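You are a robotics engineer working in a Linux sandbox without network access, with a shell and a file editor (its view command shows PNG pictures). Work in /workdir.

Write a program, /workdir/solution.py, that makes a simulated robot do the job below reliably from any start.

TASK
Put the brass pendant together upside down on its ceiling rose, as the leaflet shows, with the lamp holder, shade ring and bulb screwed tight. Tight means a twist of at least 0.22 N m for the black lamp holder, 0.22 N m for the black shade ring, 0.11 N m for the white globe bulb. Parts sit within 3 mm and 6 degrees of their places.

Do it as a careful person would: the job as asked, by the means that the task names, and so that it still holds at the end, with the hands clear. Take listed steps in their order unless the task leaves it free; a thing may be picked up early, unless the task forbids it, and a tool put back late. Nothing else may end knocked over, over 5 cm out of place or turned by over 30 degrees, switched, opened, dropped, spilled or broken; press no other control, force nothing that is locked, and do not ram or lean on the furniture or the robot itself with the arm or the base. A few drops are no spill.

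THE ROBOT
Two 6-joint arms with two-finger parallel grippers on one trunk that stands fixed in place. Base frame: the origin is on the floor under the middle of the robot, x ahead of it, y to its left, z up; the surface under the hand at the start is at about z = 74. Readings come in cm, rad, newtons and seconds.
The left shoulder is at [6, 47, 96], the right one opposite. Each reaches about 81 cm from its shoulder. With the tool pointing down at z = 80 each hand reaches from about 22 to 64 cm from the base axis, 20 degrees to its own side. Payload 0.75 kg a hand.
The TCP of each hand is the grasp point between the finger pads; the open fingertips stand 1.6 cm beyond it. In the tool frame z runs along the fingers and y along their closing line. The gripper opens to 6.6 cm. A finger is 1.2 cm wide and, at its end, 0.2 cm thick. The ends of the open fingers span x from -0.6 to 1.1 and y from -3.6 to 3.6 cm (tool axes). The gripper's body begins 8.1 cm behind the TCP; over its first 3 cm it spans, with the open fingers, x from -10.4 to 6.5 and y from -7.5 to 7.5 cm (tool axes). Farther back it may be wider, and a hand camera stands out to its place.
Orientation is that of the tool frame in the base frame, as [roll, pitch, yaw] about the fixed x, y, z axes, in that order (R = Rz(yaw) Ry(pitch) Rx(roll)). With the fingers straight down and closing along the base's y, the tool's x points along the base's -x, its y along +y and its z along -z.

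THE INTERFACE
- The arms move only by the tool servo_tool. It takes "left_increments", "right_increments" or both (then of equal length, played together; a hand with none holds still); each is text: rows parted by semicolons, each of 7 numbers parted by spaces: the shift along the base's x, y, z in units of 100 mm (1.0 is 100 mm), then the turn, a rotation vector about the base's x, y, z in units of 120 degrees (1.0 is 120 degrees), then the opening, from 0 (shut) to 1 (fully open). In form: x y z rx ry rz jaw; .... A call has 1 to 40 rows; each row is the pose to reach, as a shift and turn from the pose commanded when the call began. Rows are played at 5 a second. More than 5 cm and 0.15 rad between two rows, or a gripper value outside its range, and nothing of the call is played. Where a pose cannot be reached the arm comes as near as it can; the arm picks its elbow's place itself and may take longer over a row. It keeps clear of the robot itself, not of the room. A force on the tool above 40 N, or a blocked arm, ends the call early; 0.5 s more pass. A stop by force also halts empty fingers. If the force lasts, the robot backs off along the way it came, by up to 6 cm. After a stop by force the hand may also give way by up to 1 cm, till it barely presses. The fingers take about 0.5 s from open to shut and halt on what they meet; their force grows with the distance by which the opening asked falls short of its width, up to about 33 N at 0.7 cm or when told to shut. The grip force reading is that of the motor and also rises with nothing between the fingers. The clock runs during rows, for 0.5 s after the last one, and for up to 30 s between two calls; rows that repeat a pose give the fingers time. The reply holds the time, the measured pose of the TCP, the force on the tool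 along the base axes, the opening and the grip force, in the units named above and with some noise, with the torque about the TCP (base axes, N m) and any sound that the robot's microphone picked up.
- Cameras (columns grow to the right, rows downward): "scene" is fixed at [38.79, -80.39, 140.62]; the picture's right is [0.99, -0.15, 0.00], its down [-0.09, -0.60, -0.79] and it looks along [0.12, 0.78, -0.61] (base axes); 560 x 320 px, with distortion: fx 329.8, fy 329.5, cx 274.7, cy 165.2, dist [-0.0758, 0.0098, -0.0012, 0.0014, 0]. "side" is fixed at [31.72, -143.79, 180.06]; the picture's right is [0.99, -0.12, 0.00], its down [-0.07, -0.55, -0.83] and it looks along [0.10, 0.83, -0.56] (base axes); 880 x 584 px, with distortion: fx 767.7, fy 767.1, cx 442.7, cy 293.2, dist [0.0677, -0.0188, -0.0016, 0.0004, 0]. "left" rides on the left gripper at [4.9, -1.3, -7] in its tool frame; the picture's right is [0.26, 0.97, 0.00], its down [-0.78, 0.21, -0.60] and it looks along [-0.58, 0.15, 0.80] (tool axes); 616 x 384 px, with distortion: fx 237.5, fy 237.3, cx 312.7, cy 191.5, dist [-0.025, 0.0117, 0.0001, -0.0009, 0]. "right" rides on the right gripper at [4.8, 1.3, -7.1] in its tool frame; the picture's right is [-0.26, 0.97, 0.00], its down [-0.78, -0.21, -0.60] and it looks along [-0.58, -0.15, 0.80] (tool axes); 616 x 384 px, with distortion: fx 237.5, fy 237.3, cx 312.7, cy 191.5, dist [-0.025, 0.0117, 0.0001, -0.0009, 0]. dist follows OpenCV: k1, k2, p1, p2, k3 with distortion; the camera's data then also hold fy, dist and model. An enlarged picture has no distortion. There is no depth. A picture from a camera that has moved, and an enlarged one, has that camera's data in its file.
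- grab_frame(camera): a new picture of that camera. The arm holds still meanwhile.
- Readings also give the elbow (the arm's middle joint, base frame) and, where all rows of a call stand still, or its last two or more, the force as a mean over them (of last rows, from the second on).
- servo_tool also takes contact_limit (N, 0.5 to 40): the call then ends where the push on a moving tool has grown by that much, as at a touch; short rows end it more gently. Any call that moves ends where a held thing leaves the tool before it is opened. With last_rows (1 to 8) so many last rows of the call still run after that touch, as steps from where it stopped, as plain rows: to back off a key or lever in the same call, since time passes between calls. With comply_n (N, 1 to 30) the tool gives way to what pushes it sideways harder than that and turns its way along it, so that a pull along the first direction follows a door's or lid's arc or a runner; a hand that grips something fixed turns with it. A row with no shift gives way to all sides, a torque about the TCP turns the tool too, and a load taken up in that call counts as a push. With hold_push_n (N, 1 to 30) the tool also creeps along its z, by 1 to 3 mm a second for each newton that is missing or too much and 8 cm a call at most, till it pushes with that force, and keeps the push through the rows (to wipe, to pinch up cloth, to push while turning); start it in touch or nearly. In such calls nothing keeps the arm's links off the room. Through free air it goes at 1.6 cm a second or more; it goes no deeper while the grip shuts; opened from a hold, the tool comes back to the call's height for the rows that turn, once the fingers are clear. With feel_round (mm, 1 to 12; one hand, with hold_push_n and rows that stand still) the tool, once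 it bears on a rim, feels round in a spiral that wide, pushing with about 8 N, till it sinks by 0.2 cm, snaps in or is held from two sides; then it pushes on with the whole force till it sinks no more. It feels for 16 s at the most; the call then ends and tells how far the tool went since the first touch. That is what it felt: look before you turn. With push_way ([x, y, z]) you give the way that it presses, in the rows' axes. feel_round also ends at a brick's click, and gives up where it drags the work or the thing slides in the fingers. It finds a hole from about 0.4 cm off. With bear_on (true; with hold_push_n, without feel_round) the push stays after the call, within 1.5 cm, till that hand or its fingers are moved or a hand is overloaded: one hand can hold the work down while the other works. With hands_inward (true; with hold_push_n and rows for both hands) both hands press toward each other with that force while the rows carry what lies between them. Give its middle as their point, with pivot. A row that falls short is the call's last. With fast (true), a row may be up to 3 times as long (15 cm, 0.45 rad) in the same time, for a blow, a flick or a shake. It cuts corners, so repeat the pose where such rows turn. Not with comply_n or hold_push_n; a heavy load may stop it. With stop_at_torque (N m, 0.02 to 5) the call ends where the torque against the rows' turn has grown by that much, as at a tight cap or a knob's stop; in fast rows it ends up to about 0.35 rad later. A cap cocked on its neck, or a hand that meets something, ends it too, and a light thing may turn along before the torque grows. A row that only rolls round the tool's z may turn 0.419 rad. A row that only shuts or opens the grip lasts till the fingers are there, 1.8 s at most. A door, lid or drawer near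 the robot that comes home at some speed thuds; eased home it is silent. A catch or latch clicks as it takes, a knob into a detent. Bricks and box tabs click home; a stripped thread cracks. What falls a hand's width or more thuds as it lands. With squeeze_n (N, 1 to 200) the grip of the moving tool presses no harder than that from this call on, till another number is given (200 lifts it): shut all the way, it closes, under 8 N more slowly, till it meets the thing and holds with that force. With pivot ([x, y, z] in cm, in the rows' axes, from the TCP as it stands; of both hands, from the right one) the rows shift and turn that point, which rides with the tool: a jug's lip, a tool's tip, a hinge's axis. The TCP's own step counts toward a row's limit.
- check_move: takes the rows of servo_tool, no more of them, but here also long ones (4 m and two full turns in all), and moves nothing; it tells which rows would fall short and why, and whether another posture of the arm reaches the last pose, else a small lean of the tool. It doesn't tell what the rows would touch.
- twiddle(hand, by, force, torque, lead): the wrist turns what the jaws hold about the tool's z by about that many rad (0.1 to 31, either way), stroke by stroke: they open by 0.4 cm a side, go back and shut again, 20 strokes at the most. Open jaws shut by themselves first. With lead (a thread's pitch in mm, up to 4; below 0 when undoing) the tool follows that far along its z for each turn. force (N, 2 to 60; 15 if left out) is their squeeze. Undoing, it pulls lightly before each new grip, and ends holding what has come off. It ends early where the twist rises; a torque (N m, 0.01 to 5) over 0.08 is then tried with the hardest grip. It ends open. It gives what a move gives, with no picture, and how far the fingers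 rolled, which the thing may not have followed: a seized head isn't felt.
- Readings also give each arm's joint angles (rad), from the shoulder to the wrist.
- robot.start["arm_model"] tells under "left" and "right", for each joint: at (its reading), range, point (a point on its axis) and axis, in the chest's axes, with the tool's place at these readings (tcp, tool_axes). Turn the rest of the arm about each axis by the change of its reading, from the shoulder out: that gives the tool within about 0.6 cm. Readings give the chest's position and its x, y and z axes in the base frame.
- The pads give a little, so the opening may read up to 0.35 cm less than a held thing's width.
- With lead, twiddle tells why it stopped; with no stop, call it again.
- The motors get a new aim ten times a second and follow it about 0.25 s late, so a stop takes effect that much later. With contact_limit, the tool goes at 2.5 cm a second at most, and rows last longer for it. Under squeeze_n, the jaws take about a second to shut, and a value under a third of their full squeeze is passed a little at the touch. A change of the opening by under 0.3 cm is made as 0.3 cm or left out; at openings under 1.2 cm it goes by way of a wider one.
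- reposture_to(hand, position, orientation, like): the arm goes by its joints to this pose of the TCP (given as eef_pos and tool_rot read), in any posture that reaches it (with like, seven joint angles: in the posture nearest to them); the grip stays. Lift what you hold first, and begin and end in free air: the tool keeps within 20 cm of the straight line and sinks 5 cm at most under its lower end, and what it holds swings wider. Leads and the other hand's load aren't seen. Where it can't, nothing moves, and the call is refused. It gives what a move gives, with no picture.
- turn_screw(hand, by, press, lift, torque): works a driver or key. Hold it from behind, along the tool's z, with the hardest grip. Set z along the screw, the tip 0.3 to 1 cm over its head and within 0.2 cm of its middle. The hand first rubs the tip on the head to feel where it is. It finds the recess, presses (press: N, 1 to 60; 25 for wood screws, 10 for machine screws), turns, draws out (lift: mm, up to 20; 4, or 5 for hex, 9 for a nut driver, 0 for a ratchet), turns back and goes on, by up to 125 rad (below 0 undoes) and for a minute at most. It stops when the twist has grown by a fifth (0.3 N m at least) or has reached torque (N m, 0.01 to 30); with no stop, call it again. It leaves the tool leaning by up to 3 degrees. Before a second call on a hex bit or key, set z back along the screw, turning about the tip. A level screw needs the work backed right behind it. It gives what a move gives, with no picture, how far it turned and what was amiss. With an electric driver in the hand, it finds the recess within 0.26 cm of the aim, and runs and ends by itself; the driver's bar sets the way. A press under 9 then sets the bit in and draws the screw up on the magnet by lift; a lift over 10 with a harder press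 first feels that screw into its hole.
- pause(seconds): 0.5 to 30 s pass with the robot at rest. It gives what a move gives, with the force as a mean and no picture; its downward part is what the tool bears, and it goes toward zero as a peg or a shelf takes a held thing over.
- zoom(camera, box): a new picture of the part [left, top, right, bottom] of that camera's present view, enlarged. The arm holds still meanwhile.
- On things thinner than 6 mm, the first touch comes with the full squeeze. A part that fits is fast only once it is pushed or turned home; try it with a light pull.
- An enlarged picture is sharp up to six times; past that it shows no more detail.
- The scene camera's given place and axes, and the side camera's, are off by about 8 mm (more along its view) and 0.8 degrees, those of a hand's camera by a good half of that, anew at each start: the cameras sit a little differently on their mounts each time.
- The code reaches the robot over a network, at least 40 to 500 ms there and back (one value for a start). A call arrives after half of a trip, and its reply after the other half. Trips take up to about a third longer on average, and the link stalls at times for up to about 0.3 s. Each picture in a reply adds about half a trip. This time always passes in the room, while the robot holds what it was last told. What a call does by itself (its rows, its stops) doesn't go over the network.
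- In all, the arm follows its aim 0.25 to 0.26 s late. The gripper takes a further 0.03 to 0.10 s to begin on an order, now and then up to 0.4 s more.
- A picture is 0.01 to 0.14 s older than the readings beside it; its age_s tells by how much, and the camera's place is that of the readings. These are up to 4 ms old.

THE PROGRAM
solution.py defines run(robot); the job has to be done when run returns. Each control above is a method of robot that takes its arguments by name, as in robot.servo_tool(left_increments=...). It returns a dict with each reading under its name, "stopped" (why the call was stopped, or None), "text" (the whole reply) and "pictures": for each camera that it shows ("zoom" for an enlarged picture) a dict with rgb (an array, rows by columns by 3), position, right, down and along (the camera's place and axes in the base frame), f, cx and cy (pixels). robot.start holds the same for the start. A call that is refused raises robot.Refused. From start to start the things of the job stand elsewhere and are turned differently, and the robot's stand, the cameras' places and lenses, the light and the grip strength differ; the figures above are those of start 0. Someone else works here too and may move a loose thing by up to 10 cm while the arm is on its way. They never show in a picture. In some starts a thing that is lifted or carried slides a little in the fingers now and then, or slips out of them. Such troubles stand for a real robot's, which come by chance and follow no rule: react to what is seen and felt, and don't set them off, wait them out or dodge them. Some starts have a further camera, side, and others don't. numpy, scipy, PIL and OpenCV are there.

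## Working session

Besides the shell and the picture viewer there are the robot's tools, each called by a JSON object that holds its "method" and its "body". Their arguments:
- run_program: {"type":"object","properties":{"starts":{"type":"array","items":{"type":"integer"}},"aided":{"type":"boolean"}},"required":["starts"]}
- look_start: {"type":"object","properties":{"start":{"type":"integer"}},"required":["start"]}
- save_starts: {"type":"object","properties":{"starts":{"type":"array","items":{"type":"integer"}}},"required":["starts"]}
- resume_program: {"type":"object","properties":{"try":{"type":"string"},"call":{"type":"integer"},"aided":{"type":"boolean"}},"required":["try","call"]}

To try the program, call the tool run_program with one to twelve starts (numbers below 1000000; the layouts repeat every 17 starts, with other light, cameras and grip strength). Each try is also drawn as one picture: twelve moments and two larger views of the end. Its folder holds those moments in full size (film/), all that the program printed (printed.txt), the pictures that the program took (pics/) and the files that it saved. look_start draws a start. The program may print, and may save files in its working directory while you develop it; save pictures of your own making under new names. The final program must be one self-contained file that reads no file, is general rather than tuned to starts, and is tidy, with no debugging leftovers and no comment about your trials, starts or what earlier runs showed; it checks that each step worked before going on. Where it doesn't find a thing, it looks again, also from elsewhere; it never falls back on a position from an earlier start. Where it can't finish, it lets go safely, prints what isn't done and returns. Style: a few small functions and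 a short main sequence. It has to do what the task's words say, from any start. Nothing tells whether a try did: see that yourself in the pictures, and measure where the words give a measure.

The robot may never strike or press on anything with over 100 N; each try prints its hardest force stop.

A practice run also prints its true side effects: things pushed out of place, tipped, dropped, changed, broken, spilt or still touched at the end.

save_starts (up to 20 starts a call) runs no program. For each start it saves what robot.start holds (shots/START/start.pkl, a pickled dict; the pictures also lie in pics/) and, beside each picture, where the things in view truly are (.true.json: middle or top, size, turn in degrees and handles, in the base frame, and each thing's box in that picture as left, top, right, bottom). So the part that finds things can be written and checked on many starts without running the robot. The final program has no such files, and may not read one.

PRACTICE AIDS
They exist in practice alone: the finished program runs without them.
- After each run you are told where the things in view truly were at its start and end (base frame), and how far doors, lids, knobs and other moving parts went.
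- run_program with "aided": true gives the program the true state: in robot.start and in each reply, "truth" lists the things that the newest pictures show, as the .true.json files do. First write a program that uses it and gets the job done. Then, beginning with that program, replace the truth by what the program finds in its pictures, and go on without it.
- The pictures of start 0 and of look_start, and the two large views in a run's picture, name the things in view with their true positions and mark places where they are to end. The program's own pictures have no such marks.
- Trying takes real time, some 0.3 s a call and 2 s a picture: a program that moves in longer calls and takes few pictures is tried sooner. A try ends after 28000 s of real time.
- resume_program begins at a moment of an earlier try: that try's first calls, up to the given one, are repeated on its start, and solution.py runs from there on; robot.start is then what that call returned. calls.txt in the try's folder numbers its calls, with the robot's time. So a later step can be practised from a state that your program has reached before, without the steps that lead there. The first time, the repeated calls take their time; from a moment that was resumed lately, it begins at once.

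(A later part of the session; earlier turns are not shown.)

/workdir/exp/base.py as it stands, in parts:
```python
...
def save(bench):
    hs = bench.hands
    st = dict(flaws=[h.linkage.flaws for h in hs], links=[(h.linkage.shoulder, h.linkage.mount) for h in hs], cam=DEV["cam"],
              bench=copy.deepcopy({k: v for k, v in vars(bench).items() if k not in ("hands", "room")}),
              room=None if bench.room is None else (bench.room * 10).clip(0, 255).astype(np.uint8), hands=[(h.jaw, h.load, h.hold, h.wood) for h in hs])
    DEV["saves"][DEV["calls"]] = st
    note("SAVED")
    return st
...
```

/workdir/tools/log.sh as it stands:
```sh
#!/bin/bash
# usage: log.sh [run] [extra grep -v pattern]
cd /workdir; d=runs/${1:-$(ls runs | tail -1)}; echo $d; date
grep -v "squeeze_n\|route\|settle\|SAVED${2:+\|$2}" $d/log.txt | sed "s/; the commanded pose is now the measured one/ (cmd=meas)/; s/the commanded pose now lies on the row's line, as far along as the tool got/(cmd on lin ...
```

```bash
cd /workdir && cat src/g_plan.py src/h_find.py
```

```text
# ---------------------------------------------------------------- what stands where, and planning round it

# Width where gripped, width that the fingers have to pass, height of the grip, how far up the pads it lies;
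# then, over the table, the top of what takes the part and its seat.
Part = namedtuple("Part", "width span grip depth mouth seat")
PARTS = {
    "collar": Part(4.0, 4.0, 0.6, 0.45, 12.1, 3.8),
    "sleeve": Part(2.9, 2.9, 2.4, 0.7, 12.1, 5.4),
    "boss": Part(5.4, 5.4, 1.05, 0.6, 12.1, 9.4),
    "holder": Part(3.9, 5.0, 3.0, 0.8, 12.1, 11.0),
    "shade": Part(0.2, 1.6, 3.3, 0.8, 15.6, 12.2),
    "washer": Part(5.4, 5.4, 0.5, 0.4, 15.6, 12.45),
    "ring": Part(5.4, 5.4, 0.65, 0.45, 15.6, 13.3),
    "bulb": Part(4.5, 4.5, GLOBE, 1.1, 15.6, 13.85),
    "rose": Part(1.0, 1.0, 5.4, 0.8, None, None),
}
FLANGE = 0.6  # height of the grip on a holder that stands on its head
ORDER = list(PARTS)[:-1]
# The twist that counts as tight (N m), the advance in a turn, and how far over its seat the thread begins.
Thread = namedtuple("Thread", "twist pitch run")
THREADS = {"holder": Thread(0.22, 0.1, 0.4), "ring": Thread(0.22, 0.2, 0.6), "bulb": Thread(0.11, 0.36, 1.1)}
RIM, RIM_SLOPE = 8.1, np.radians(19)  # radius of the shade's wall where it is gripped, and its angle from upright
LEANS = np.radians([0, 12, -12, 22, -22, 31, -31, 40, -40, 45, 50, 55])
PLATFORM = Shape(faces=[(*X, 16.0), (*Z, 88.0)])
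ARM_FOOT = Shape([hoop(0, 7.5, 15)])


class Bench:
    def __init__(self, hands):
        self.hands = hands
        self.things, self.built, self.shots = {}, [], []
        self.turned, self.tight = dict.fromkeys(THREADS, 0.0), []
        self.proud = {name: thread.run for name, thread in THREADS.items()}  # how far each has yet to run down
        self.room = None  # per cell of the table's map, how far its edge or the nearest strange thing is
        self.mapped = False  # whether that map was made with all things accounted for

    def on_stem(self, height):
        return raised(self.things["rose"], height)

    def seat(self, name):
        """How high over the table a part sits on the stem, as far as it has been screwed down."""
        return PARTS[name].seat + self.proud.get(name, 0)

    def stack(self):
        shape = SHAPES["rose"]
        for name in self.built:
            shape = shape.plus(SHAPES[name], self.seat(name))
        return shape

    def ceiling(self, ignoring=()):
        return max([TABLE + SHAPES["rose"].height] + [pose[2, 3] + shape.height for shape, pose in self.solids(ignoring)])

    def move_rose(self, pose):
        self.things["rose"] = pose
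        self.things.update({name: self.on_stem(self.seat(name)) for name in self.built})

    def solids(self, ignoring=()):
        return [(SHAPES[name], pose) for name, pose in self.things.items() if name not in ignoring]

    def clearance(self, points, ignoring=()):
        robot = [(PLATFORM, frame())] + [(ARM_FOOT, frame(hand.linkage.shoulder - 10 * Z)) for hand in self.hands]
        return np.min([shape.distance(carry(inverse(pose), points)) for shape, pose in self.solids(ignoring) + robot], 0)

    def effort(self, hand, pose, opening, ignoring):
        """How awkward it is to come down to a pose; infinite if the arm cannot, or would touch something."""
        strain = hand.strain(pose)
        if strain == np.inf:
            return strain
        centres, radii = hand.balls(pose, opening)
        bulk = radii > 1
        spare = self.clearance(centres + np.arange(0, 15, 2.5)[:, None, None] * Z, ignoring) - radii - 0.5 * bulk
        spare = min(spare.min(), (centres[:, 2] - TABLE - radii)[bulk].min())
        return strain + 3 * max(0, 1.5 - spare) ** 2 if spare > 0.2 else np.inf

    def easiest(self, hand, options, opening, ignoring):
        """Yields the feasible ones of some (cost, tool pose), cheapest first, with their efforts added to the costs."""
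        queue = sorted((cost + hand.strain(tool), index, cost, tool) for index, (cost, tool) in enumerate(options))
        while queue and queue[0][0] < np.inf:
            total, index, cost, tool = heapq.heappop(queue)
            if cost is None:
                yield total, tool
            else:
                heapq.heappush(queue, (cost + self.effort(hand, tool, opening, ignoring), index, None, tool))

    def grasps(self, hand, name, price=lambda hold: 0):
        """Yields the ways for a hand to take a thing, easiest first, one for each slant of the thing in the fingers."""
        pose, slants = self.things[name], set()
        ignoring = [name] + self.built * (name == "rose")
        perched = self.clearance(middle_of(name, pose), ignoring) < 2
        tools = grasp_poses(name, raised(pose, 0.25 * perched))
        options = [(4 * (np.pi - tilt(tool)) ** 2 + price(inverse(tool) @ pose), tool) for tool in tools]
        for effort, tool in self.easiest(hand, options, loose_opening(name), ignoring):
            slant = tuple((pose[:3, 2] @ tool[:3, :3]).round(1))
            if slant not in slants:
                slants.add(slant)
                yield effort, tool

    def mounting(self, hand, name, hold):
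        """The easiest way to bring a held part onto the stem: its effort, and the tool's pose at the mouth."""
        part = PARTS[name]
        tools = [self.on_stem(part.seat + 1.1) @ frame(axes=turn(yaw * Z)) @ inverse(hold) for yaw in YAWS]
        options = [(hand.strain(raised(tool, part.mouth - part.seat - 1.1)), tool) for tool in tools]
        for effort, tool in self.easiest(hand, options, loose_opening(name), set(ORDER) - {"shade"} | {name}):
            return effort, raised(tool, part.mouth - part.seat - 1.1)
        return np.inf, None

    def mounting_grasp(self, hand, name):
        """The best grasp from which a part can go straight onto the stem, and the effort of both."""
        best = (np.inf, None)
        for effort, tool in self.grasps(hand, name, lambda hold: slant_price(name, hold)):
            if effort < best[0]:
                best = cheapest([best, (effort + self.mounting(hand, name, inverse(tool) @ self.things[name])[0], tool)])
            if best[0] < effort + 1.5:
                break
        return best

    def spots(self, name, margin):
        """Places with more than that much room on the table; how far the other things are from each, and its room."""
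        room = self.room[::3, ::3]
        places = plane(MAP_CELL)[::3, ::3][room > margin]
        return places, self.clearance(places + [[Z], [4 * Z]], [name]).min(0), room[room > margin]

    def route(self, hand, goal):
        """Poses as read that lead up and across, and those that lead down to a goal, by the way that leaves the most room."""
        cargo = np.zeros((0, 3))
        if hand.load:
            cargo = carry(hand.hold, drum(SHAPES[hand.load].radius, 0, SHAPES[hand.load].height))
        ceiling = self.ceiling([hand.load]) + 2.5

        def aloft(pose, reach=REACH - 0.3, extra=0):
            centres, radii = hand.balls(pose, hand.opening)
            lowest = np.r_[(centres[:, 2] - radii)[:-9], carry(pose, cargo)[:, 2]].min()
            pose = raised(pose, max(0, ceiling + extra - lowest))
            wrist = hand.linkage.wrist(hand.linkage.read(pose))
            excess = length(wrist[:2]) - np.sqrt(max(reach ** 2 - wrist[2] ** 2, 400))
            return frame(-max(excess, 0) * unit(level(wrist))) @ pose

        def spare(read):
            pose = hand.linkage.true(read)
            centres, radii = hand.balls(pose, hand.opening)
            points = np.vstack([centres, carry(pose, cargo)])
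            return (self.clearance(points, [hand.load]) - np.r_[radii, np.zeros(len(cargo))]).min()

        ways = []
        for detour in ((), (48, 0), (38, 0), (45, 7), (38, 12)):
            stops = [aloft(hand.pose), aloft(hand.pose, *detour), aloft(goal, *detour), aloft(goal)]
            across = hand.line(*stops[:2]) + hand.arc(*stops[1:3]) + hand.line(*stops[2:])
            ways.append((min(map(spare, across)), across))
            if ways[-1][0] > 2:
                break
        across = max(ways, key=lambda way: way[0])[1]
        note('   route', [round(way[0], 1) for way in ways], v=2)  #DEV
        return hand.line(hand.pose, stops[0]) + across, hand.line(stops[-1], goal)


def cheapest(options, otherwise=(np.inf, None)):
    return min(options, key=lambda option: option[0], default=otherwise)


def slant_price(name, hold):
    """What a part's slant in the fingers costs on the stem; the camera has to see the bulb's cap past its globe."""
    if hold[2, 2] > -0.5 or name == "bulb" and hold[0, 2] > 0:
        return np.inf
    return 6 * (np.pi - tilt(hold)) ** 2


def ready_opening(name):
    return min(FULL_OPEN, PARTS[name].span + 3.0)


def loose_opening(name):
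    return min(FULL_OPEN, PARTS[name].span + 1.6)


def pinch(name, spot, axes):
    """The tool's pose with the pads round a spot and the fingertips above the table."""
    pose = frame(spot - axes @ (0.25, 0, TIP - PARTS[name].depth), axes)
    lowest = carry(pose, [(x, side * loose_opening(name) / 2, TIP) for x in (-0.2, 0.85) for side in (-1, 1)])[:, 2].min()
    return raised(pose, max(0, TABLE + 0.12 - lowest))


def grasp_poses(name, pose):
    axis = pose[:3, 2]
    spot = carry(pose, (FLANGE if name == "holder" and axis[2] < -0.7 else PARTS[name].grip) * Z)
    for yaw, lean in itertools.product(YAWS + heading(axis), LEANS):
        axes = tool_axes(yaw, lean)
        if name == "shade":
            axes = swing(Z, axis) @ axes
            for outward in (axes[:, 1], -axes[:, 1]):
                yield pinch(name, spot + RIM * outward, turn(RIM_SLOPE * np.cross(axis, outward)) @ axes)
        elif abs(axes[:, 1] @ axis) < 0.3:
            if name != "bulb":
                axes = swing(axes[:, 1], np.cross(axis, np.cross(axes[:, 1], axis))) @ axes
            for sideways in (0, -0.3, 0.3) if abs(axis[2]) < 0.5 else (0,):
                yield pinch(name, spot, turn(sideways * axis) @ axes)


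# ---------------------------------------------------------------- finding the things on the table

MAP_CELL = 0.4
FARTHEST = 76  # ahead of the robot; no hand gets at what lies beyond
# Each thing's colour, and the tilts in degrees at which it can rest, the usual one first.
LOOKS = {
    "rose": ("walnut", [0]), "shade": ("white", [0]), "block": ("pine", [0]), "washer": ("red", [0, 90]),
    "holder": ("black", [0, 99, 180]), "ring": ("black", [0, 90]), "boss": ("brass", [0, 90, 180]),
    "collar": ("brass", [0, 90, 180]), "sleeve": ("walnut", [0, 90]), "bulb": ("white", [78]),
}
FLAT, PERCHED = leeway([0.35, 0.35, 0.03], [1e-4, 1e-4, 0.1]), leeway(0.4, 0.2)
LEAFLET_FOOT = Shape(faces=[(*-X, 0), (*X, 3), (*Y, 21), (*-Y, 21)])


class TopView:
    """What some pictures show on a level plane at a height over the table."""

    def __init__(self, shots, height):
        grid = plane(MAP_CELL, TABLE + height)
        self.tones = np.array([sample(against_wood(shot), shot.project(grid)) for shot in shots])
        rays = [grid - np.float32(shot.pose[:3, 3]) for shot in shots]
        weights = np.array([(ray[..., 2] / length(ray) ** 2) ** 2 * shot.shows(grid) for ray, shot in zip(rays, shots)])
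        self.weights = weights / (weights.sum(0) + 1e-12)

    def share(self, colour):
        return (has_colour(self.tones, colour) * self.weights).sum(0)


def table_top(view):
    """The cells of bare wood, and those of the whole top."""
    wood = cv2.medianBlur(np.uint8(view.share("wood") > 0.4), 7)
    joined = cv2.morphologyEx(wood, cv2.MORPH_OPEN, np.ones((9, 9)))
    patches = [outline for outline in cv2.findContours(joined, cv2.RETR_EXTERNAL, cv2.CHAIN_APPROX_SIMPLE)[0]
               if cv2.contourArea(outline) * MAP_CELL ** 2 > 500]
    if not patches:
        raise Trouble("the table does not show")
    return wood, cv2.fillConvexPoly(np.zeros_like(wood), cv2.convexHull(np.vstack(patches)), 1)


def resting(shape, lean, yaw):
    """The pose of a shape that rests at a tilt on the level z = 0, its middle over the origin."""
    axes = turn(yaw * Z) @ turn(lean * Y)
    lowest = (np.vstack(shape.bodies) @ (-abs(np.sin(lean)), np.cos(lean))).min()
    return frame(-level(axes[:, 2]) * shape.height / 2 - lowest * Z, axes)


def blotches(share, shape, poses, allowed):
    """Yields the scores and poses, best first, at which a map of one colour shows the footprint of a shape."""
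    half = int((np.max(np.r_[shape.radius, shape.height / 2, 1.5 * shape.faces[:, 3]]) + 2.5) / MAP_CELL)
    cells = np.stack(np.mgrid[-half:half + 1, -half:half + 1, 0:11], -1) * MAP_CELL
    scores = []
    for pose in poses:
        away = shape.distance(carry(inverse(pose), cells)).min(-1)
        inside, around = (cv2.filter2D(share, -1, zone / zone.sum()) for zone in (away < 0.05, abs(away - 1.1) < 0.5))
        scores.append(inside * (1 - around) * allowed)
    which, scores = np.argmax(scores, 0), np.max(scores, 0)
    places = plane(MAP_CELL)
    while scores.max() > 0.33:
        cell = np.unravel_index(scores.argmax(), scores.shape)
        yield scores[cell], frame(places[cell]) @ poses[which[cell]]
        scores[length(places - places[cell]) < 3] = 0


def borne_out(shots, shape, guess, slack, covers, turns):
    """Fits a shape, turned about its middle in so many ways, to the pictures that show it best."""
    outline = carry(guess, drum(shape.radius, 0, shape.height))
    middle = outline.mean(0)
    shots = sorted(shots, key=lambda shot: -shot.shows(outline).mean() ** 3 / length(shot.pose[:3, 3] - middle))
    guesses = [frame(middle, turn(yaw * Z)) @ frame(-middle) @ guess for yaw in YAWS[::len(YAWS) // turns]]
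    fits = [fit(shots[lead:4] + shots[:lead], shape, pose, slack, covers) for pose in guesses for lead in (0, 1)]
    return max(fits, key=lambda found: found[1])


def candidates(shots, share, name, allowed, covers, height=0):
    """Yields the poses that a thing may have at a height over the table, each after how sure it is and its name."""
    shape, slack, best = SHAPES[name], PERCHED if height else FLAT, 0
    for rank, lean in enumerate(np.radians(LOOKS[name][1])):
        lying = np.sin(lean) > 0.1
        yaws = YAWS if lying else YAWS[:12] / 2 if len(shape.lines) else [0]
        poses = [resting(shape, lean, yaw) for yaw in yaws]
        for score, guess in itertools.islice(blotches(share, shape, poses, allowed), 3):
            if score > best:
                pose, agreement = borne_out(shots, shape, raised(guess, height), slack, covers, 1 + lying)
                CANDS.append((name, round(np.degrees(lean)), score, agreement, pose))  #DEV
                if agreement > 0.58:
                    sure = np.sqrt(score) * agreement * (0.92 if rank else 1)
                    best = max(best, sure)
                    yield sure, name, pose


def find_shaded_rose(bench, shots):
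    """Finds the rose by the shade on its stem, which hides it from above."""
    seat = bench.seat("shade")
    shades = candidates(shots, TopView(shots, seat + 3.5).share("white"), "shade", 1, [], seat)
    for _, _, shade in itertools.islice(shades, 1):
        foot = (*shade[:2, 3], TABLE)
        rose, _ = borne_out(shots, SHAPES["rose"], frame(foot), FLAT, [(SHAPES["shade"], shade)], len(YAWS))
        bench.things["rose"] = frame(foot, rose[:3, :3])


def find_perched(bench, shots, name):
    """The pose of a part that has fallen onto or against something else."""
    options = []
    for height in (0.9, 1.9, 3.4, 13.2):
        spare = bench.clearance(plane(MAP_CELL, TABLE + height + 1))
        share = TopView(shots, height + 1).share(LOOKS[name][0]) * (spare > 0.2)
        options += candidates(shots, share, name, (spare < SHAPES[name].radius + 1) & (bench.room > 0), bench.solids(), height)
    if not options:
        raise Trouble("the %s does not show" % name)
    return max(options, key=lambda option: option[0])[2]


def find_things(bench, shots):
    """Puts those things that show in some pictures on the bench's list, and maps the room on the table."""
    view = TopView(shots, 1.4)
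    wood, top = table_top(view)
    nearness = 1.5 - plane(MAP_CELL)[..., 0] / 100
    turns = [frame(axes=turn(yaw * Z)) for yaw in np.radians(np.arange(-30, 31, 2))]
    for _, pose in itertools.islice(blotches(view.share("white") * top, LEAFLET_FOOT, turns, nearness), 1):
        bench.things["leaflet"] = pose @ frame(0.8 * X)
        CANDS.append(('leaflet', 0, _, 1, pose))  #DEV
    area = (bench.room > 0 if bench.mapped else top) * (plane(MAP_CELL)[..., 0] < FARTHEST)
    if "holder" in bench.built:
        find_shaded_rose(bench, shots)
    for names in (list(LOOKS)[:3], list(LOOKS)[3:]):
        free = area * (bench.clearance(plane(MAP_CELL, TABLE + 1)) > 0.3)
        options = [option for name in names if name not in [*bench.things, *bench.built]
                   for option in candidates(shots, view.share(LOOKS[name][0]) * free, name, free, bench.solids())]
        for _, name, pose in sorted(options, key=lambda option: -option[0]):
            if name not in bench.things and all(length(middle_of(name, pose) - middle_of(*other)) > 2.5
                                                for other in bench.things.items()):
                bench.things[name] = pose
        if "rose" in bench.things:
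            bench.move_rose(bench.things["rose"])
    if not bench.mapped:
        known = np.minimum(*(bench.clearance(plane(MAP_CELL, TABLE + height)) for height in (1, 4))) < 4
        bench.room = cv2.distanceTransform(top & (wood | known), cv2.DIST_L2, 5) * MAP_CELL
        bench.mapped = len(bench.things) == len(SHAPES)


def middle_of(name, pose):
    return carry(pose, SHAPES[name].height / 2 * Z)
```

```bash
cd /workdir && cat src/i_handle.py src/k_main.py
```

```text
# ---------------------------------------------------------------- taking things and putting them down

HOME = (29, 42, 104, 0, 0)
ON_TABLE = leeway([0.4, 0.4, 0.1], [1e-4, 1e-4, 0.06])
DETOUR = 25  # the effort reckoned for a part that has to be moved once more
SURE = 0.45  # share of a shape's edges that a picture has to bear out


def pose_for(hand, x, y, z, yaw, lean):
    """A pose given for the left hand, mirrored for the right."""
    return frame((x, y * hand.sign, z), tool_axes(np.radians(yaw) * hand.sign, np.radians(lean)))


def park(bench, hand):
    home = pose_for(hand, *HOME)
    if length(gap(hand.pose, home)[:3]) > 5:
        across, down = bench.route(hand, home)
        hand.follow(across + down)


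def travel(bench, hand, goal, opening=None):
    """Takes a hand to a pose, with the other out of the way; it sets its opening once it is over the goal."""
    for other in bench.hands:
        if other is not hand:
            park(bench, other)
    across, _ = bench.route(hand, goal)
    hand.follow(across)
    hand.jaw = opening or hand.jaw
    hand.follow(hand.line(hand.pose, goal) + [hand.linkage.read(goal)])


def look_at(hand, shape, pose, margin=1.2, low=0):
    return hand.close_up(carry(pose, drum(shape.radius + margin, low - margin / 2, shape.height + margin / 2)))


def in_sight(bench, hand, ignoring):
    """The solids that may hide something from a hand's camera."""
    return bench.solids(ignoring + [hand.load]) + ([(SHAPES[hand.load], hand.pose @ hand.hold)] if hand.load else [])


def glance(bench, hand):
    """Makes sure that no bare wood shows where a thing near the hand should be."""
    shot = hand.shoot()
    for name in set(bench.things) & set(PARTS) - {hand.load, *bench.built}:
        core = carry(bench.things[name], SHAPES[name].core())
        if length(core.mean(0) - shot.pose[:3, 3]) < 32 and hand.colour_share(shot, core, "wood", []) > 0.85:
            raise Trouble("the %s has been moved" % name)


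def sight_thing(bench, hand, name):
    if name == "rose":
        return sight_stack(bench, hand)
    shape, guess = SHAPES[name], bench.things[name]
    pose, sure = fit([look_at(hand, shape, guess)], shape, guess, ON_TABLE, in_sight(bench, hand, [name]))
    if sure < SURE:
        raise Trouble("the %s is not where it should be" % name)
    bench.things[name] = pose
    check(name, pose)  #DEV


def sight_load(hand):
    """Measures how the held part sits in the fingers."""
    name, tool = hand.load, hand.pose
    if not hand.grips(name):
        raise Trouble("the fingers do not hold the %s" % name)
    slack = leeway([0.2, 0.1, 0.2], [0.06 if name == "shade" else 0.03, 0.08, 0.03], tool[:3, :3])
    slack[:3, 3:] = np.cross(slack[3:, 3:].T, carry(tool, hand.hold[:3, 3]) - carry(tool, Z)).T
    shots = [look_at(hand, SHAPES[name], tool @ hand.hold, 0.7)]
    pose, sure = fit(shots, SHAPES[name], tool @ hand.hold, slack)
    if sure < SURE:
        pose, sure = fit(shots, SHAPES[name], tool @ hand.hold, 2.5 * slack)
    if sure < SURE:
        raise Trouble("the %s does not sit in the fingers as it should" % name)
    hand.hold = inverse(tool) @ pose
    note('  hold', hand.hold[:3, 3], np.degrees(np.arcsin(hand.hold[:2, 2])), hand.opening); check(name, pose)  #DEV


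def close_on(bench, hand, name, tool):
    """Goes over a thing, looks where it is now, and shuts the fingers on it."""
    note('TAKE', name, hand.side, tool[:3, 3], 'z', tool[:3, 2], 'x', tool[:3, 0])  #DEV
    travel(bench, hand, raised(tool, HOVER), ready_opening(name))
    before = bench.things[name]
    glance(bench, hand)
    sight_thing(bench, hand, name)
    hand.jaw = loose_opening(name)
    hand.lower(bench.things[name] @ inverse(before) @ tool)
    hand.set_jaw(0, squeeze_n=200)
    hand.load, hand.hold = name, inverse(hand.pose) @ bench.things[name]
    hand.hold[1, 3] = (inverse(tool) @ before)[1, 3]  # the pads centre it


def take(bench, hand, name, tool):
    close_on(bench, hand, name, tool)
    hand.rise(3)
    sight_load(hand)


def let_go(bench, hand):
    name = hand.load
    bench.things[name] = hand.pose @ hand.hold
    hand.set_jaw(loose_opening(name))
    hand.load = None
    hand.rise()


def holding(hand, pose, like):
    """The tool's pose, turned as little as may be from another, that puts its load on the axis of a pose."""
    axes = swing(like[:3, :3] @ hand.hold[:3, 2], pose[:3, 2]) @ like[:3, :3]
    return frame(pose[:3, 3] - axes @ hand.hold[:3, 3], axes)


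def set_down(bench, hand, pose):
    name = hand.load
    travel(bench, hand, raised(pose @ inverse(hand.hold), HOVER))
    glance(bench, hand)
    sight_load(hand)
    hand.lower(raised(holding(hand, pose, hand.pose), -0.08))
    let_go(bench, hand)
    bench.things[name] = frame(level(bench.things[name][:3, 3] - pose[:3, 3])) @ pose
    sight_thing(bench, hand, name)


def tilts(name, pose):
    """The tilts at which a part can be set down from a pose: one step nearer upright, and as it is."""
    leans = np.radians(LOOKS[name][1])
    return [lean for lean in leans if -0.8 < tilt(pose) - lean < 2] or leans[:1]


def laid(name, pose, hold, lean):
    """How a part that was taken from a pose can be rested at a tilt on the level z = 0."""
    way = pose[:3, 2] if abs(pose[2, 2]) < 0.7 else -(pose @ inverse(hold))[:3, 2]
    rest = resting(SHAPES[name], lean, heading(way))
    return frame(rest[:3, 3], swing(pose[:3, 2], rest[:3, 2]) @ pose[:3, :3])


def good_spots(bench, hand, builder, name, size, taken):
    """Yields free places on the table, the handiest first, away from some poses that the rose is to take."""
    places, spare, room = bench.spots(name, size + 1)
    for pose in taken:
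        spare = np.minimum(spare, SHAPES["rose"].distance(carry(inverse(pose), places)))
    stack = length(places - [bench.things["rose"], *taken][-1][:3, 3])
    costs = (np.maximum(builder.range(places) - 50, 0) ** 2 + 0.5 * np.maximum(hand.range(places) - 52, 0) ** 2
             + 20 * np.maximum(size + 4 - spare, 0) ** 2 + 3 * np.maximum(size + 17 - stack, 0) ** 2
             + 3 * np.maximum(28 - places[:, 0], 0) ** 2 + 2 * np.maximum(size + 6 - room, 0) ** 2
             + 0.2 * length(level(places - bench.things[name][:3, 3])))
    costs[spare < size + 1.5] = np.inf
    while costs.min(initial=np.inf) < np.inf:
        place = places[costs.argmin()]
        costs[length(places - place) < 4] = np.inf
        yield place


def handy_place(bench, hand, builder, name, hold, lean, taken):
    """Where a hand can set a part down at a tilt so that the builder has it easy, after the effort of both."""
    was, shape = bench.things[name], SHAPES[name]
    rest = laid(name, was, hold, lean)
    size = length(level(carry(rest, drum(shape.radius, 0, shape.height)))).max()
    best = (np.inf, None)
    for rank, place in zip(range(10), good_spots(bench, hand, builder, name, size, taken)):
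        options = [(0, frame(place, turn(yaw * Z)) @ rest @ inverse(hold)) for yaw in YAWS[::2]]
        ways = bench.easiest(hand, options, loose_opening(name), [name])
        for effort, tool in itertools.islice(ways, None if np.sin(lean) > 0.1 else 1):
            if effort < best[0]:
                bench.things[name] = tool @ hold
                prospect = min(bench.mounting_grasp(builder, name)[0], DETOUR * (1 + lean))
                best = cheapest([best, (effort + prospect, tool @ hold)])
        bench.things[name] = was
        if best[0] < 6 + 2 * rank:
            break
    note('  handy', hand.side, np.degrees(lean), best[0], None if best[1] is None else best[1][:3, 3])  #DEV
    return best


def pass_on(bench, builder, name, lean, taken=(), limit=np.inf):
    """Moves a part, with whichever hand gets at it best, to rest at a tilt where the builder's effort is under a limit."""
    pose = bench.things[name]

    def price(hold):
        slant = np.pi - tilt(laid(name, pose, hold, lean) @ inverse(hold))
        return 4 * slant ** 2 if slant < 1.1 else np.inf

    options = [(*option, hand) for hand in bench.hands for option in itertools.islice(bench.grasps(hand, name, price), 5)]
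    for _, tool, hand in sorted(options, key=lambda option: option[0]):
        effort, place = handy_place(bench, hand, builder, name, inverse(tool) @ pose, lean, taken)
        if effort < limit:
            take(bench, hand, name, tool)
            set_down(bench, hand, place)
            return True
    return False


# ---------------------------------------------------------------- the job

# Where the left hand looks from, mirrored for the right: x, y, z, and yaw and lean in degrees.
SURVEY = [(30, 10, 103, 0, 0), (44, 10, 96, -35, 20), (44, 16, 99, -110, 0), (36, 22, 101, -165, 0), (52, 28, 98, 0, 0),
          (52, 36, 98, 140, 0), (42, 40, 91, 70, 0), (50, 40, 91, 0, 30), (42, 44, 91, -100, 0), (36, 32, 94, -60, -20), HOME]
ATTEMPTS = 12


def survey(bench, variant):
    """Pictures of the whole table from both hands; each variant takes them from somewhat other poses."""
    shots = []
    for hand, other in zip(bench.hands, bench.hands[::-1]):
        park(bench, other)
        for x, y, z, yaw, lean in SURVEY:
            pose = pose_for(hand, x, y + 2 * variant, max(z, bench.ceiling() + 5), yaw * (1 - 0.15 * variant), lean)
            path = hand.arc(hand.pose, pose)
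            hand.follow(path + path[-1:] * 2)
            shots.append(hand.shoot())
        hand.wood = np.median([wood_tone(shot) for shot in shots[-len(SURVEY):]], 0)
    return shots


def look_round(bench, variant):
    """Finds everything anew; the first time it also learns where the hands truly are."""
    shots = bench.shots = survey(bench, variant)
    if bench.room is None:
        linkages = [hand.linkage for hand in bench.hands]
        calibrate(linkages, shots, 44)
        for hand in bench.hands:
            hand.sight_fingers()
        calibrate(linkages, shots, 6)
    before, bench.things = bench.things, {}
    find_things(bench, shots)
    for name, pose in bench.things.items(): check(name, pose)  #DEV
    if "rose" not in bench.things:
        bench.things = before
        raise Trouble("the rose does not show")


def look_for(bench, hand, name):
    """A part that is not on the table may have slid down the stem, or have fallen onto something."""
    bench.things[name] = bench.on_stem(bench.seat(name))
    over_stack(bench, hand, name)
    try:
        add_to_stack(bench, hand, name)
    except Trouble:
        del bench.things[name]
        bench.things[name] = find_perched(bench, bench.shots + [hand.shoot()], name)
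        check(name, bench.things[name])  #DEV


def free_hands(bench):
    """Puts back what a hand still holds, and parks both."""
    for hand in bench.hands:
        if hand.load in ORDER and hand.opening > EMPTY:
            tool = bench.things[hand.load] @ inverse(hand.hold)
            travel(bench, hand, raised(tool, HOVER))
            hand.lower(tool)
            let_go(bench, hand)
        elif hand.jaw == 0:
            hand.load = None
            hand.set_jaw(hand.opening + 1.6)
            hand.rise()
    for hand in bench.hands:
        park(bench, hand)
        hand.set_jaw(FULL_OPEN)


def build(bench):
    builder = min(bench.hands, key=lambda hand: hand.range(bench.things.get("shade", bench.things["rose"])[:3, 3]))
    draw_rose_near(bench, builder)
    for name in ORDER:
        save(bench)  #DEV
        if name not in bench.things:
            look_for(bench, builder, name)
        if name not in bench.built:
            slip_on(bench, fetch(bench, builder, name))
        if name in THREADS and name not in bench.tight:
            save(bench)  #DEV
            straddle(bench, builder, name)
            run_down(bench, builder, name)
            tighten(bench, builder, name)


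def attempt(robot, step, bench, *arguments):
    """Tells whether a step worked, and prints why not."""
    try:
        step(bench, *arguments)
    except (Trouble, robot.Refused) as trouble:
        print("Setback:", trouble)
        note('TROUBLE', trouble); DEV['troubles'].append(str(trouble)); save(bench)  #DEV
        return False
    return True


def report(bench):
    undone = (["the %s is not on" % name for name in ORDER if name not in bench.built]
              + ["the %s is not tight" % name for name in THREADS if name not in bench.tight])
    print("Not done: " + ", ".join(undone) if undone else "The pendant is built and screwed tight.")


def run(robot):
    readings = dict(robot.start)
    bench = Bench([Hand(robot, side, readings) for side in ("left", "right")])
    if adopt(bench) and [attempt(robot, build, bench), attempt(robot, free_hands, bench)][0]: return  #DEV
    for count in range(ATTEMPTS):
        done = attempt(robot, look_round, bench, count % 3) and attempt(robot, build, bench)
        free = any(attempt(robot, free_hands, bench) for _ in range(3))
        if done or not free:
            break
        if len(DEV['troubles']) > 2 and len(set(DEV['troubles'][-3:])) == 1: break  #DEV
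    report(bench)
```

```bash
cd /workdir && cat src/j_build.py
```

```text
# ---------------------------------------------------------------- building the pendant

STROKE = 5.0
WRIST_FRICTION = 0.06  # N m
RETRIES = (0, 0.2, -0.2, 0)  # shifts along the line of sight, in which the camera judges least well
WORK_RANGE = 52.0  # from the shoulder, within which the upright hand can screw on top of the stem


def rose_track(bench, builder):
    """The poses through which the rose is best drawn into the builder's range, and the parts that lie in its way."""
    rose = bench.things["rose"]
    places = bench.spots("rose", 8.5)[0]
    places = places[(abs(builder.range(places) - WORK_RANGE + 5) < 4) & (places[:, 0] > 31)]
    others = {name: carry(pose, drum(SHAPES[name].radius + 1.5, 0, SHAPES[name].height)) * [1, 1, 0] + TABLE * Z
              for name, pose in bench.things.items() if name not in ["rose", "leaflet"] + bench.built}
    options = []
    for place in places:
        way = level(place - rose[:3, 3])
        track = [frame(way * share) @ rose for share in np.linspace(0.25, 1, 4)]
        spare = {name: [SHAPES["rose"].distance(carry(inverse(pose), points)).min() for pose in [rose] + track]
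                 for name, points in others.items()}
        blockers = [name for name, gaps in spare.items() if min(gaps[1:]) < min(0.3, gaps[0] - 0.2)]
        crowding = sum(max(0, 2.5 - gaps[-1]) for gaps in spare.values())
        cost = sum({"block": np.inf, "shade": 60}.get(name, 20) for name in blockers) + length(way) + 1.5 * crowding
        options.append((cost + 0.7 * builder.range(place), track, blockers))
    cost, track, blockers = min(options, key=lambda option: option[0], default=(np.inf, None, None))
    if cost == np.inf:
        raise Trouble("there is no room for the rose within reach")
    note('  track', track[-1][:3, 3], blockers)  #DEV
    return track, blockers


def draw_rose_near(bench, builder):
    """Slides the rose by its stem to where the builder can work on it from above."""
    for _ in range(6):
        if builder.range(bench.things["rose"][:3, 3]) < WORK_RANGE + 1:
            return
        track, blockers = rose_track(bench, builder)
        if blockers:
            if not pass_on(bench, builder, blockers[0], tilts(blockers[0], bench.things[blockers[0]])[-1], track):
                raise Trouble("the %s lies in the way of the rose" % blockers[0])
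        else:
            slide_rose(bench, track[-1][:3, 3] - bench.things["rose"][:3, 3])
    raise Trouble("the rose does not come within reach")


def slide_rose(bench, way):
    """Pushes the stem with the flat of a finger; drawn along the pads it would slip out."""
    def price(hold):
        squareness = abs(hold[1, :3] @ (unit(way) @ bench.things["rose"][:3, :3]))
        return 200 * (1 - squareness) if squareness > 0.9 else np.inf

    ignoring = ["rose"] + bench.built
    options = [(effort + bench.effort(hand, frame(way * share) @ tool, loose_opening("rose"), ignoring) - 20 * share,
                hand, tool, share)
               for hand in bench.hands for effort, tool in itertools.islice(bench.grasps(hand, "rose", price), 4)
               for share in (1, 0.6, 0.3)]
    effort, hand, tool, share = min(options, key=lambda option: option[0], default=(np.inf, None, None, None))
    if effort == np.inf:
        raise Trouble("no hand gets at the rose")
    close_on(bench, hand, "rose", tool)
    start = hand.pose
    for most in (np.inf, 2, 2, 2):
        left = way * share - level(gap(start, hand.pose)[:3])
        if left @ unit(way) > 1 or most > 2:
            hand.go(frame(unit(left) * min(most, length(left))) @ hand.pose, 0.6)
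        note('  slid', left, hand.readings[hand.side + '_ft_force'], hand.opening, tr('rose'))  #DEV
    hand.slacken()
    hand.set_jaw(ready_opening("rose"))
    bench.move_rose(frame(level(gap(start, hand.pose)[:3])) @ bench.things["rose"])
    hand.load = None
    check("rose", bench.things["rose"])  #DEV
    hand.go(raised(hand.pose, 9))
    sight_stack(bench, hand, leeway([0.8, 0.8, 0.1], [1e-4, 1e-4, 0.15]))


def sight_stack(bench, hand, slack=ON_TABLE):
    """Looks where the rose stands with what is on it."""
    shape, guess = bench.stack(), raised(bench.things["rose"], TABLE - bench.things["rose"][2, 3])
    pose, sure = fit([look_at(hand, shape, guess, 5)], shape, guess, slack, in_sight(bench, hand, ["rose"] + bench.built))
    if sure < SURE - 0.1:
        raise Trouble("the rose is not where it was")
    bench.move_rose(pose)
    check("rose", pose)  #DEV


def sight_mouth(bench, hand):
    """Refines the rose's place by a close look at the end of the stem, or at the holder once that is on it."""
    shape, pose, low = STEM_END, bench.things["rose"], 11
    if "holder" in bench.built:
        shape, pose, low = SHAPES["holder"], bench.things["holder"], 3
    covers = in_sight(bench, hand, ["rose", "holder"])
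    found, sure = fit([look_at(hand, shape, pose, 1.6, low)], shape, pose, leeway([0.12, 0.12, 0.05], 1e-4), covers)
    if sure > 0.3:
        bench.move_rose(found @ inverse(pose) @ bench.things["rose"])
    check("rose", bench.things["rose"])  #DEV


def sight_seated(bench, hand, name):
    """Makes sure that a part sits squarely at its place on the stem; gives its pose."""
    shape, seat, covers = SHAPES[name], bench.on_stem(bench.seat(name)), in_sight(bench, hand, [name])
    shot = look_at(hand, shape, seat)
    pose, sure = fit([shot], shape, seat, leeway(0.2, 0.02), covers)
    coloured = hand.colour_share(shot, carry(pose, shape.core()), LOOKS[name][0], covers)
    note('  seated', name, sure, coloured, gap(seat, pose)[:3], np.degrees(tilt(pose))); check(name, pose)  #DEV
    if sure < SURE + 0.05 or coloured < 0.15 or abs(gap(seat, pose)[2]) > 0.45 or tilt(pose) > 0.15:
        raise Trouble("the %s does not sit on the stem" % name)
    return pose


def line_up(bench, hand):
    """Brings the held part over the stem, after a look past it; gives the tool's pose with the part at the mouth."""
    name = hand.load
    effort, tool = bench.mounting(hand, name, hand.hold)
    if effort == np.inf:
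        raise Trouble("the %s cannot go onto the stem as it is held" % name)
    mouth = carry(bench.on_stem(PARTS[name].mouth), drum(2.2 if "holder" in bench.built else 1.0, -0.6, 0.6))
    lookouts = [frame(shift) @ tool for shift in itertools.product(range(-7, 8), range(-7, 8), (2.5, 4))]
    seen = hand.sees(np.vstack([carry(inverse(pose), mouth) for pose in lookouts])).reshape(len(lookouts), -1).mean(1)
    lookout = cheapest((length(gap(tool, pose)) + hand.strain(raised(pose, -HOVER)) - 30 * share, pose)
                       for pose, share in zip(lookouts, seen))[1]
    note('  lookout', gap(tool, lookout)[:3], seen.max())  #DEV
    travel(bench, hand, raised(lookout, 1))
    hand.go(lookout)
    sight_load(hand)
    if name != "shade":
        sight_stack(bench, hand)
    sight_mouth(bench, hand)
    return holding(hand, bench.on_stem(PARTS[name].mouth), tool)


def find_way_in(bench, hand, tool):
    """Lowers the held part past the mouth, feeling round if it bears on the rim; tells whether it went in."""
    name = hand.load

    def entered():
        if name == "shade":
            sight_load(hand)
        note('  depth', (hand.pose @ hand.hold)[:3, 3] - bench.on_stem(PARTS[name].mouth)[:3, 3], hand.readings[hand.side + '_ft_force'], tr(name, 'rose'))  #DEV
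        return gap(hand.pose @ hand.hold, bench.on_stem(PARTS[name].mouth))[2] > 0.42

    hand.go(raised(tool, 2.4))
    hand.lower(raised(tool, -0.75), 0.25)
    if entered():
        return True
    hand.wiggle(hand.pose, 24, 0.5)
    if entered():
        return True
    if name not in ("shade", "bulb"):
        hand.play([STILL] * 3, hold_push_n=5, feel_round=4, push_way=[0, 0, -1])
        return entered()
    return False


def slip_on(bench, hand):
    """Puts the held part on the stem and lets go of it."""
    name = hand.load
    note('MOUNT', name)  #DEV
    for shift in RETRIES:
        tool = line_up(bench, hand)
        tool = frame(shift * unit(level(gap(tool @ hand.linkage.camera(), tool @ hand.hold)[:3]))) @ tool
        if find_way_in(bench, hand, tool):
            break
        hand.rise(2.5)
    else:
        raise Trouble("the %s does not go on" % name)
    seated = raised(tool, bench.seat(name) - PARTS[name].mouth + 0.1)
    for _ in range(2):
        if gap(seated, hand.pose)[2] > 0.3:
            hand.wiggle(seated, 8 + int(3 * gap(seated, hand.pose)[2]), 0.2)
    note('  down', gap(seated, hand.pose)[:3], hand.readings[hand.side + '_ft_force'], tr(name, 'rose'))  #DEV
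    let_go(bench, hand)
    side(tool)  #DEV
    add_to_stack(bench, hand, name)


def add_to_stack(bench, hand, name):
    bench.things[name] = sight_seated(bench, hand, name)
    bench.built.append(name)


def fetch(bench, builder, name):
    """Gets a part into the fingers, held so that it can go onto the stem; gives the hand that has it.

    A part that has fallen over is first stood up, and one that lies awkwardly is moved."""
    easy = 12 if name == "bulb" else 7
    for _ in range(6):
        effort, tool, hand = cheapest((*bench.mounting_grasp(hand, name), hand) for hand in bench.hands)
        note('FETCH', name, effort)  #DEV
        *nearer, same = tilts(name, bench.things[name])
        if nearer and pass_on(bench, builder, name, nearer[0]):
            continue
        if effort > easy and pass_on(bench, builder, name, same, limit=effort):
            easy = DETOUR
        elif tool is None:
            break
        else:
            take(bench, hand, name, tool)
            return hand
    raise Trouble("no hand gets at the %s" % name)


def over_stack(bench, hand, name):
    """Brings the open hand upright over a part's place on the stem."""
    top = max(bench.seat(name) + SHAPES[name].height, PARTS[name].mouth)
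    spot = bench.on_stem(top + 1 + TIP)[:3, 3]
    travel(bench, hand, frame(spot, tool_axes(heading(spot - hand.linkage.shoulder))), FULL_OPEN)


def screwing_spot(bench, hand, name):
    """Looks where a part is on its thread; gives the place of the TCP for turning it."""
    offset = gap(bench.on_stem(PARTS[name].seat), sight_seated(bench, hand, name))[:3]
    bench.proud[name] = np.clip(offset[2], 0, THREADS[name].run)
    bench.move_rose(frame(level(offset)) @ bench.things["rose"])
    return bench.on_stem(bench.seat(name) + PARTS[name].grip + TIP - PARTS[name].depth + 0.15)[:3, 3]


def straddle(bench, hand, name):
    """Sets the open, upright hand round a part on the stem."""
    over_stack(bench, hand, name)
    hand.lower(frame(screwing_spot(bench, hand, name), swing(hand.pose[:3, 2], -Z) @ hand.pose[:3, :3]))
    hand.slacken()


def regrip(bench, hand, name, roll, squeeze):
    """Winds the straddling hand to a roll of its wrist, and shuts it on the part."""
    hand.roll(roll - hand.wrist_roll, 0.4)
    spot = screwing_spot(bench, hand, name)
    for _ in range(10):
        if length((spot - hand.pose[:3, 3]) * (1, 1, 0.6)) < 0.15:
            break
        hand.nudge(spot - hand.pose[:3, 3], np.cross(Z, hand.pose[:3, 2]))
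    hand.slacken()
    note('  regrip', hand.pose[:3, 3] - spot, np.degrees(hand.pose[:2, 2]), _)  #DEV
    hand.set_jaw(0, squeeze_n=squeeze)
    if not hand.grips(name):
        raise Trouble("the fingers miss the %s" % name)


def run_down(bench, hand, name):
    """Turns a part in light strokes till it meets its seat; where it binds too early, it is backed off."""
    thread = THREADS[name]
    for _ in range(10):
        regrip(bench, hand, name, -STROKE / 2, 185 * thread.twist / PARTS[name].width)
        binds = hand.roll(STROKE, 0.25, stop_at_torque=0.1) and hand.grips(name)
        bench.turned[name] += hand.wrist_roll + STROKE / 2
        early = bench.turned[name] < np.pi * thread.run / thread.pitch
        note('  stroke', bench.turned[name], hand.twist, hand.pose[:3, 3], tr(name, 'rose'))  #DEV
        hand.slacken()
        if binds and early:
            hand.roll(-STROKE / 2 - 0.4 - hand.wrist_roll, 0.25)
        hand.set_jaw(FULL_OPEN)
        if binds and not early:
            return
        bench.proud[name] = max(0, bench.proud[name] - thread.pitch / 2)
    raise Trouble("the %s does not run down its thread" % name)


def tighten(bench, hand, name):
    """Twists a part in small steps, bearing on it so that the rose stays put, till the wrist feels it safely tight."""
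    twist, felt, most = THREADS[name].twist, [0, 0], 0
    regrip(bench, hand, name, 0, 12 + 80 * twist)
    hand.lean_on(65 * twist)
    width = hand.opening
    while len(felt) < 26 and most < 1.65 * twist and hand.opening > width - 0.15:
        hand.roll(0.04, 0.03)
        felt.append(hand.twist - WRIST_FRICTION)
        most = max(most, np.mean(felt[-3:]))
    note('  tight', np.round(felt[2:], 2).tolist(), hand.pose[:3, 3], hand.readings[hand.side + '_ft_force'], tr(name, 'holder', 'rose')); side(hand.pose)  #DEV
    hand.slacken()
    hand.set_jaw(FULL_OPEN)
    hand.rise()
    if most < 1.35 * twist:
        raise Trouble("the %s does not come tight" % name)
    bench.proud[name] = 0
    sight_seated(bench, hand, name)
    bench.tight.append(name)
```

```bash
cd /workdir && sed -i 's/if k not in ("hands", "room")/if k not in ("hands", "room", "shots")/' exp/base.py && for s in 64 66 70; do echo == $s; tail -5 runs/031_start$s/log.txt | cut -c1-300; tail -3 runs/031_start$s/printed.txt | cut -c1-300; ls runs/031_start$s | grep -v fit_ ; done; free -m
```

```text
== 64
[382 938s]     vs truth sleeve [ 7.69 -8.11  3.53] tilt 0.8/180
[383 938s] TROUBLE the sleeve does not show
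[383 938s] SAVED
[384 971s]    route [np.float64(4.6)]
[386 976s] SAVED
    pickle.dump(dict(fits=DEV["fits"], truth=DEV["truth"], **more), open("dev.pkl", "wb"))
    ~~~~~~~~~~~^^^^^^^^^^^^^^^^^^^^^^^^^^^^^^^^^^^^^^^^^^^^^^^^^^^^^^^^^^^^^^^^^^^^^^^^^^^
_pickle.PicklingError: Can't pickle <class '<run_path>.Shot'>: import of module '<run_path>' failed
calls.txt
dev.pkl
film
film.png
log.txt
pics
printed.txt
solution.py
== 66
[343 660s]    lower [-0.22 -0.1  -0.08] [ 0.1   0.61 -0.04] [1.96 1.48 1.13 0.67 0.31 0.33 0.08] 1.4
[344 662s]   > servo_tool left {'squeeze_n': 200}   [54.66, 7.02, 77.27] F [-5.7, 3.4, 4.7] M [-0.19, -0.12, 0.04] open 2.69 27.7
[347 664s]   hold [1.38 0.07 3.  ] [-31.99   0.24] 2.69
[347 664s]     vs truth sleeve [ 0.13  0.05 -0.11] tilt 1.2/1
[347 664s] MOUNT sleeve
Setback: the collar cannot go onto the stem as it is held
Setback: the collar slipped out of the fingers
Setback: the collar cannot go onto the stem as it is held
calls.txt
film
film.png
log.txt
pics
printed.txt
solution.py
== 70
[1239 2143s]    lower [-0.04 -0.04  0.01] [-0.12  0.19  0.06] [ 2.75  2.29  1.78  1.31  0.93  0.44  0.19 -0.01] 1.1
[1240 2144s]   > servo_tool right {'squeeze_n': 200}   [50.21, -21.32, 89.38] F [0.4, 0.9, 5.3] M [-0.06, 0.04, -0.01] open 5.2 33.3
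[1243 2146s]   hold [0.28 0.03 1.98] [0.61 0.7 ] 5.2
[1243 2146s]     vs truth ring [-0.03  0.08 -0.03] tilt 1.4/180
[1243 2146s] MOUNT ring
Setback: no hand gets at the washer
Setback: the ring slipped out of the fingers
Setback: the ring does not sit on the stem
calls.txt
film
film.png
log.txt
pics
printed.txt
solution.py
               total        used        free      shared  buff/cache   available
Mem:            3984         280        3775          13         104        3704
Swap:              0           0           0
```

```bash
cd /workdir && cat tools/part.sh; bash tools/part.sh 031_start66 142 230 | cut -c1-220 | head -70
```

```text
#!/bin/bash
# part.sh RUN FROM TO
W=${W:-230} /workdir/tools/log.sh $1 "lookout\|reposture\|calib\|stop_at" | awk -F'[][ ]' -v a=$2 -v b=$3 '$2>=a && $2<=b && /^\[/'
[142 278s] vs truth leaflet [ -9.4 0.84 -13.3 ] tilt 0.0/0
[142 278s] vs truth shade [ 0.06 -0. -0.01] tilt 0.0/0
[142 278s] vs truth block [ 0.06 -0.02 -0.01] tilt 0.0/0
[142 278s] vs truth rose [ 0.06 -0.02 0.06] tilt 0.0/0
[142 278s] vs truth bulb [ 0.11 -0.05 -0.02] tilt 78.0/78
[142 278s] vs truth boss [ 0.06 -0.03 -0. ] tilt 0.0/0
[142 278s] vs truth ring [ 0.06 -0.01 -0. ] tilt 0.0/0
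[142 278s] vs truth sleeve [ 0.09 -0.11 -0.01] tilt 0.0/0
[142 278s] vs truth washer [ 0.04 -0.09 -0.01] tilt 0.0/0
[142 278s] vs truth holder [ 0.13 -0.03 0. ] tilt 0.0/0
[142 278s] vs truth collar [ 0.06 -0. 0. ] tilt 0.0/0
[142 278s] FETCH collar 4.182
[142 278s] TAKE collar left [36.08 13.99 75.92] z [ 0.33 -0.18 -0.93] x [-0.82 0.43 -0.37]
[146 310s] vs truth collar [ 0.05 0.06 -0.05] tilt 0.0/0
[153 318s] lower [-0.11 -0.03 0.08] [ 0.03 0.15 -0.22] [ 2.7 2.33 1.85 1.31 0.65 0.3 -0.08] 3.1
[157 322s] hold [0.72 0.04 1.71] [-21.69 -0.1 ] 3.81
[157 322s] vs truth collar [ 0.02 -0. -0.01] tilt 0.5/0
[157 322s] MOUNT collar
[157 322s] TROUBLE the collar cannot go onto the stem as it is held
[158 324s] > left {} STOP:row 4 (left hand): the held thing left the tool (cmd=meas) [36.28, 13.63, 86.36] F [-0.9, 0.5, 1.1] M [0.13, 0.03, -0.05] open 0.0 22.3
[158 324s] TROUBLE the collar slipped out of the fingers
[208 408s] vs truth leaflet [ -9.4 0.44 -13.3 ] tilt 0.0/0
[208 408s] vs truth shade [ 0.06 0.01 -0.02] tilt 0.0/0
[208 408s] vs truth block [ 0.06 -0.02 -0.02] tilt 0.0/0
[208 408s] vs truth rose [ 0.07 -0.02 0.06] tilt 0.0/0
[208 408s] vs truth bulb [ 0.12 -0.05 -0.01] tilt 78.0/78
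[208 408s] vs truth boss [ 0.06 -0.05 -0.01] tilt 0.0/0
[208 408s] vs truth washer [ 0.05 -0.09 -0.01] tilt 0.0/0
[208 408s] vs truth sleeve [ 0.12 -0.09 -0.01] tilt 0.0/0
[208 408s] vs truth holder [ 0.11 -0.03 0.01] tilt 0.0/0
[208 408s] vs truth ring [ 0.04 -0. -0.01] tilt 0.0/0
[208 408s] vs truth collar [ 0.08 0.01 -0. ] tilt 0.0/0
[208 408s] FETCH collar 4.186
[208 408s] TAKE collar left [36.79 15.57 75.92] z [ 0.35 -0.12 -0.93] x [-0.88 0.3 -0.37]
[212 439s] vs truth collar [ 0.08 0.1 -0.03] tilt 0.0/0
[219 447s] lower [-0.13 0.15 -0.05] [0.34 0.18 0.12] [2.55 1.98 1.39 0.94 0.55 0.26 0.05] 2.4
[223 451s] hold [0.67 0.03 1.8 ] [-21.55 -0.08] 3.74
[223 451s] vs truth collar [ 0.07 0.07 -0.01] tilt 0.6/1
[223 451s] MOUNT collar
[223 451s] TROUBLE the collar cannot go onto the stem as it is held
```

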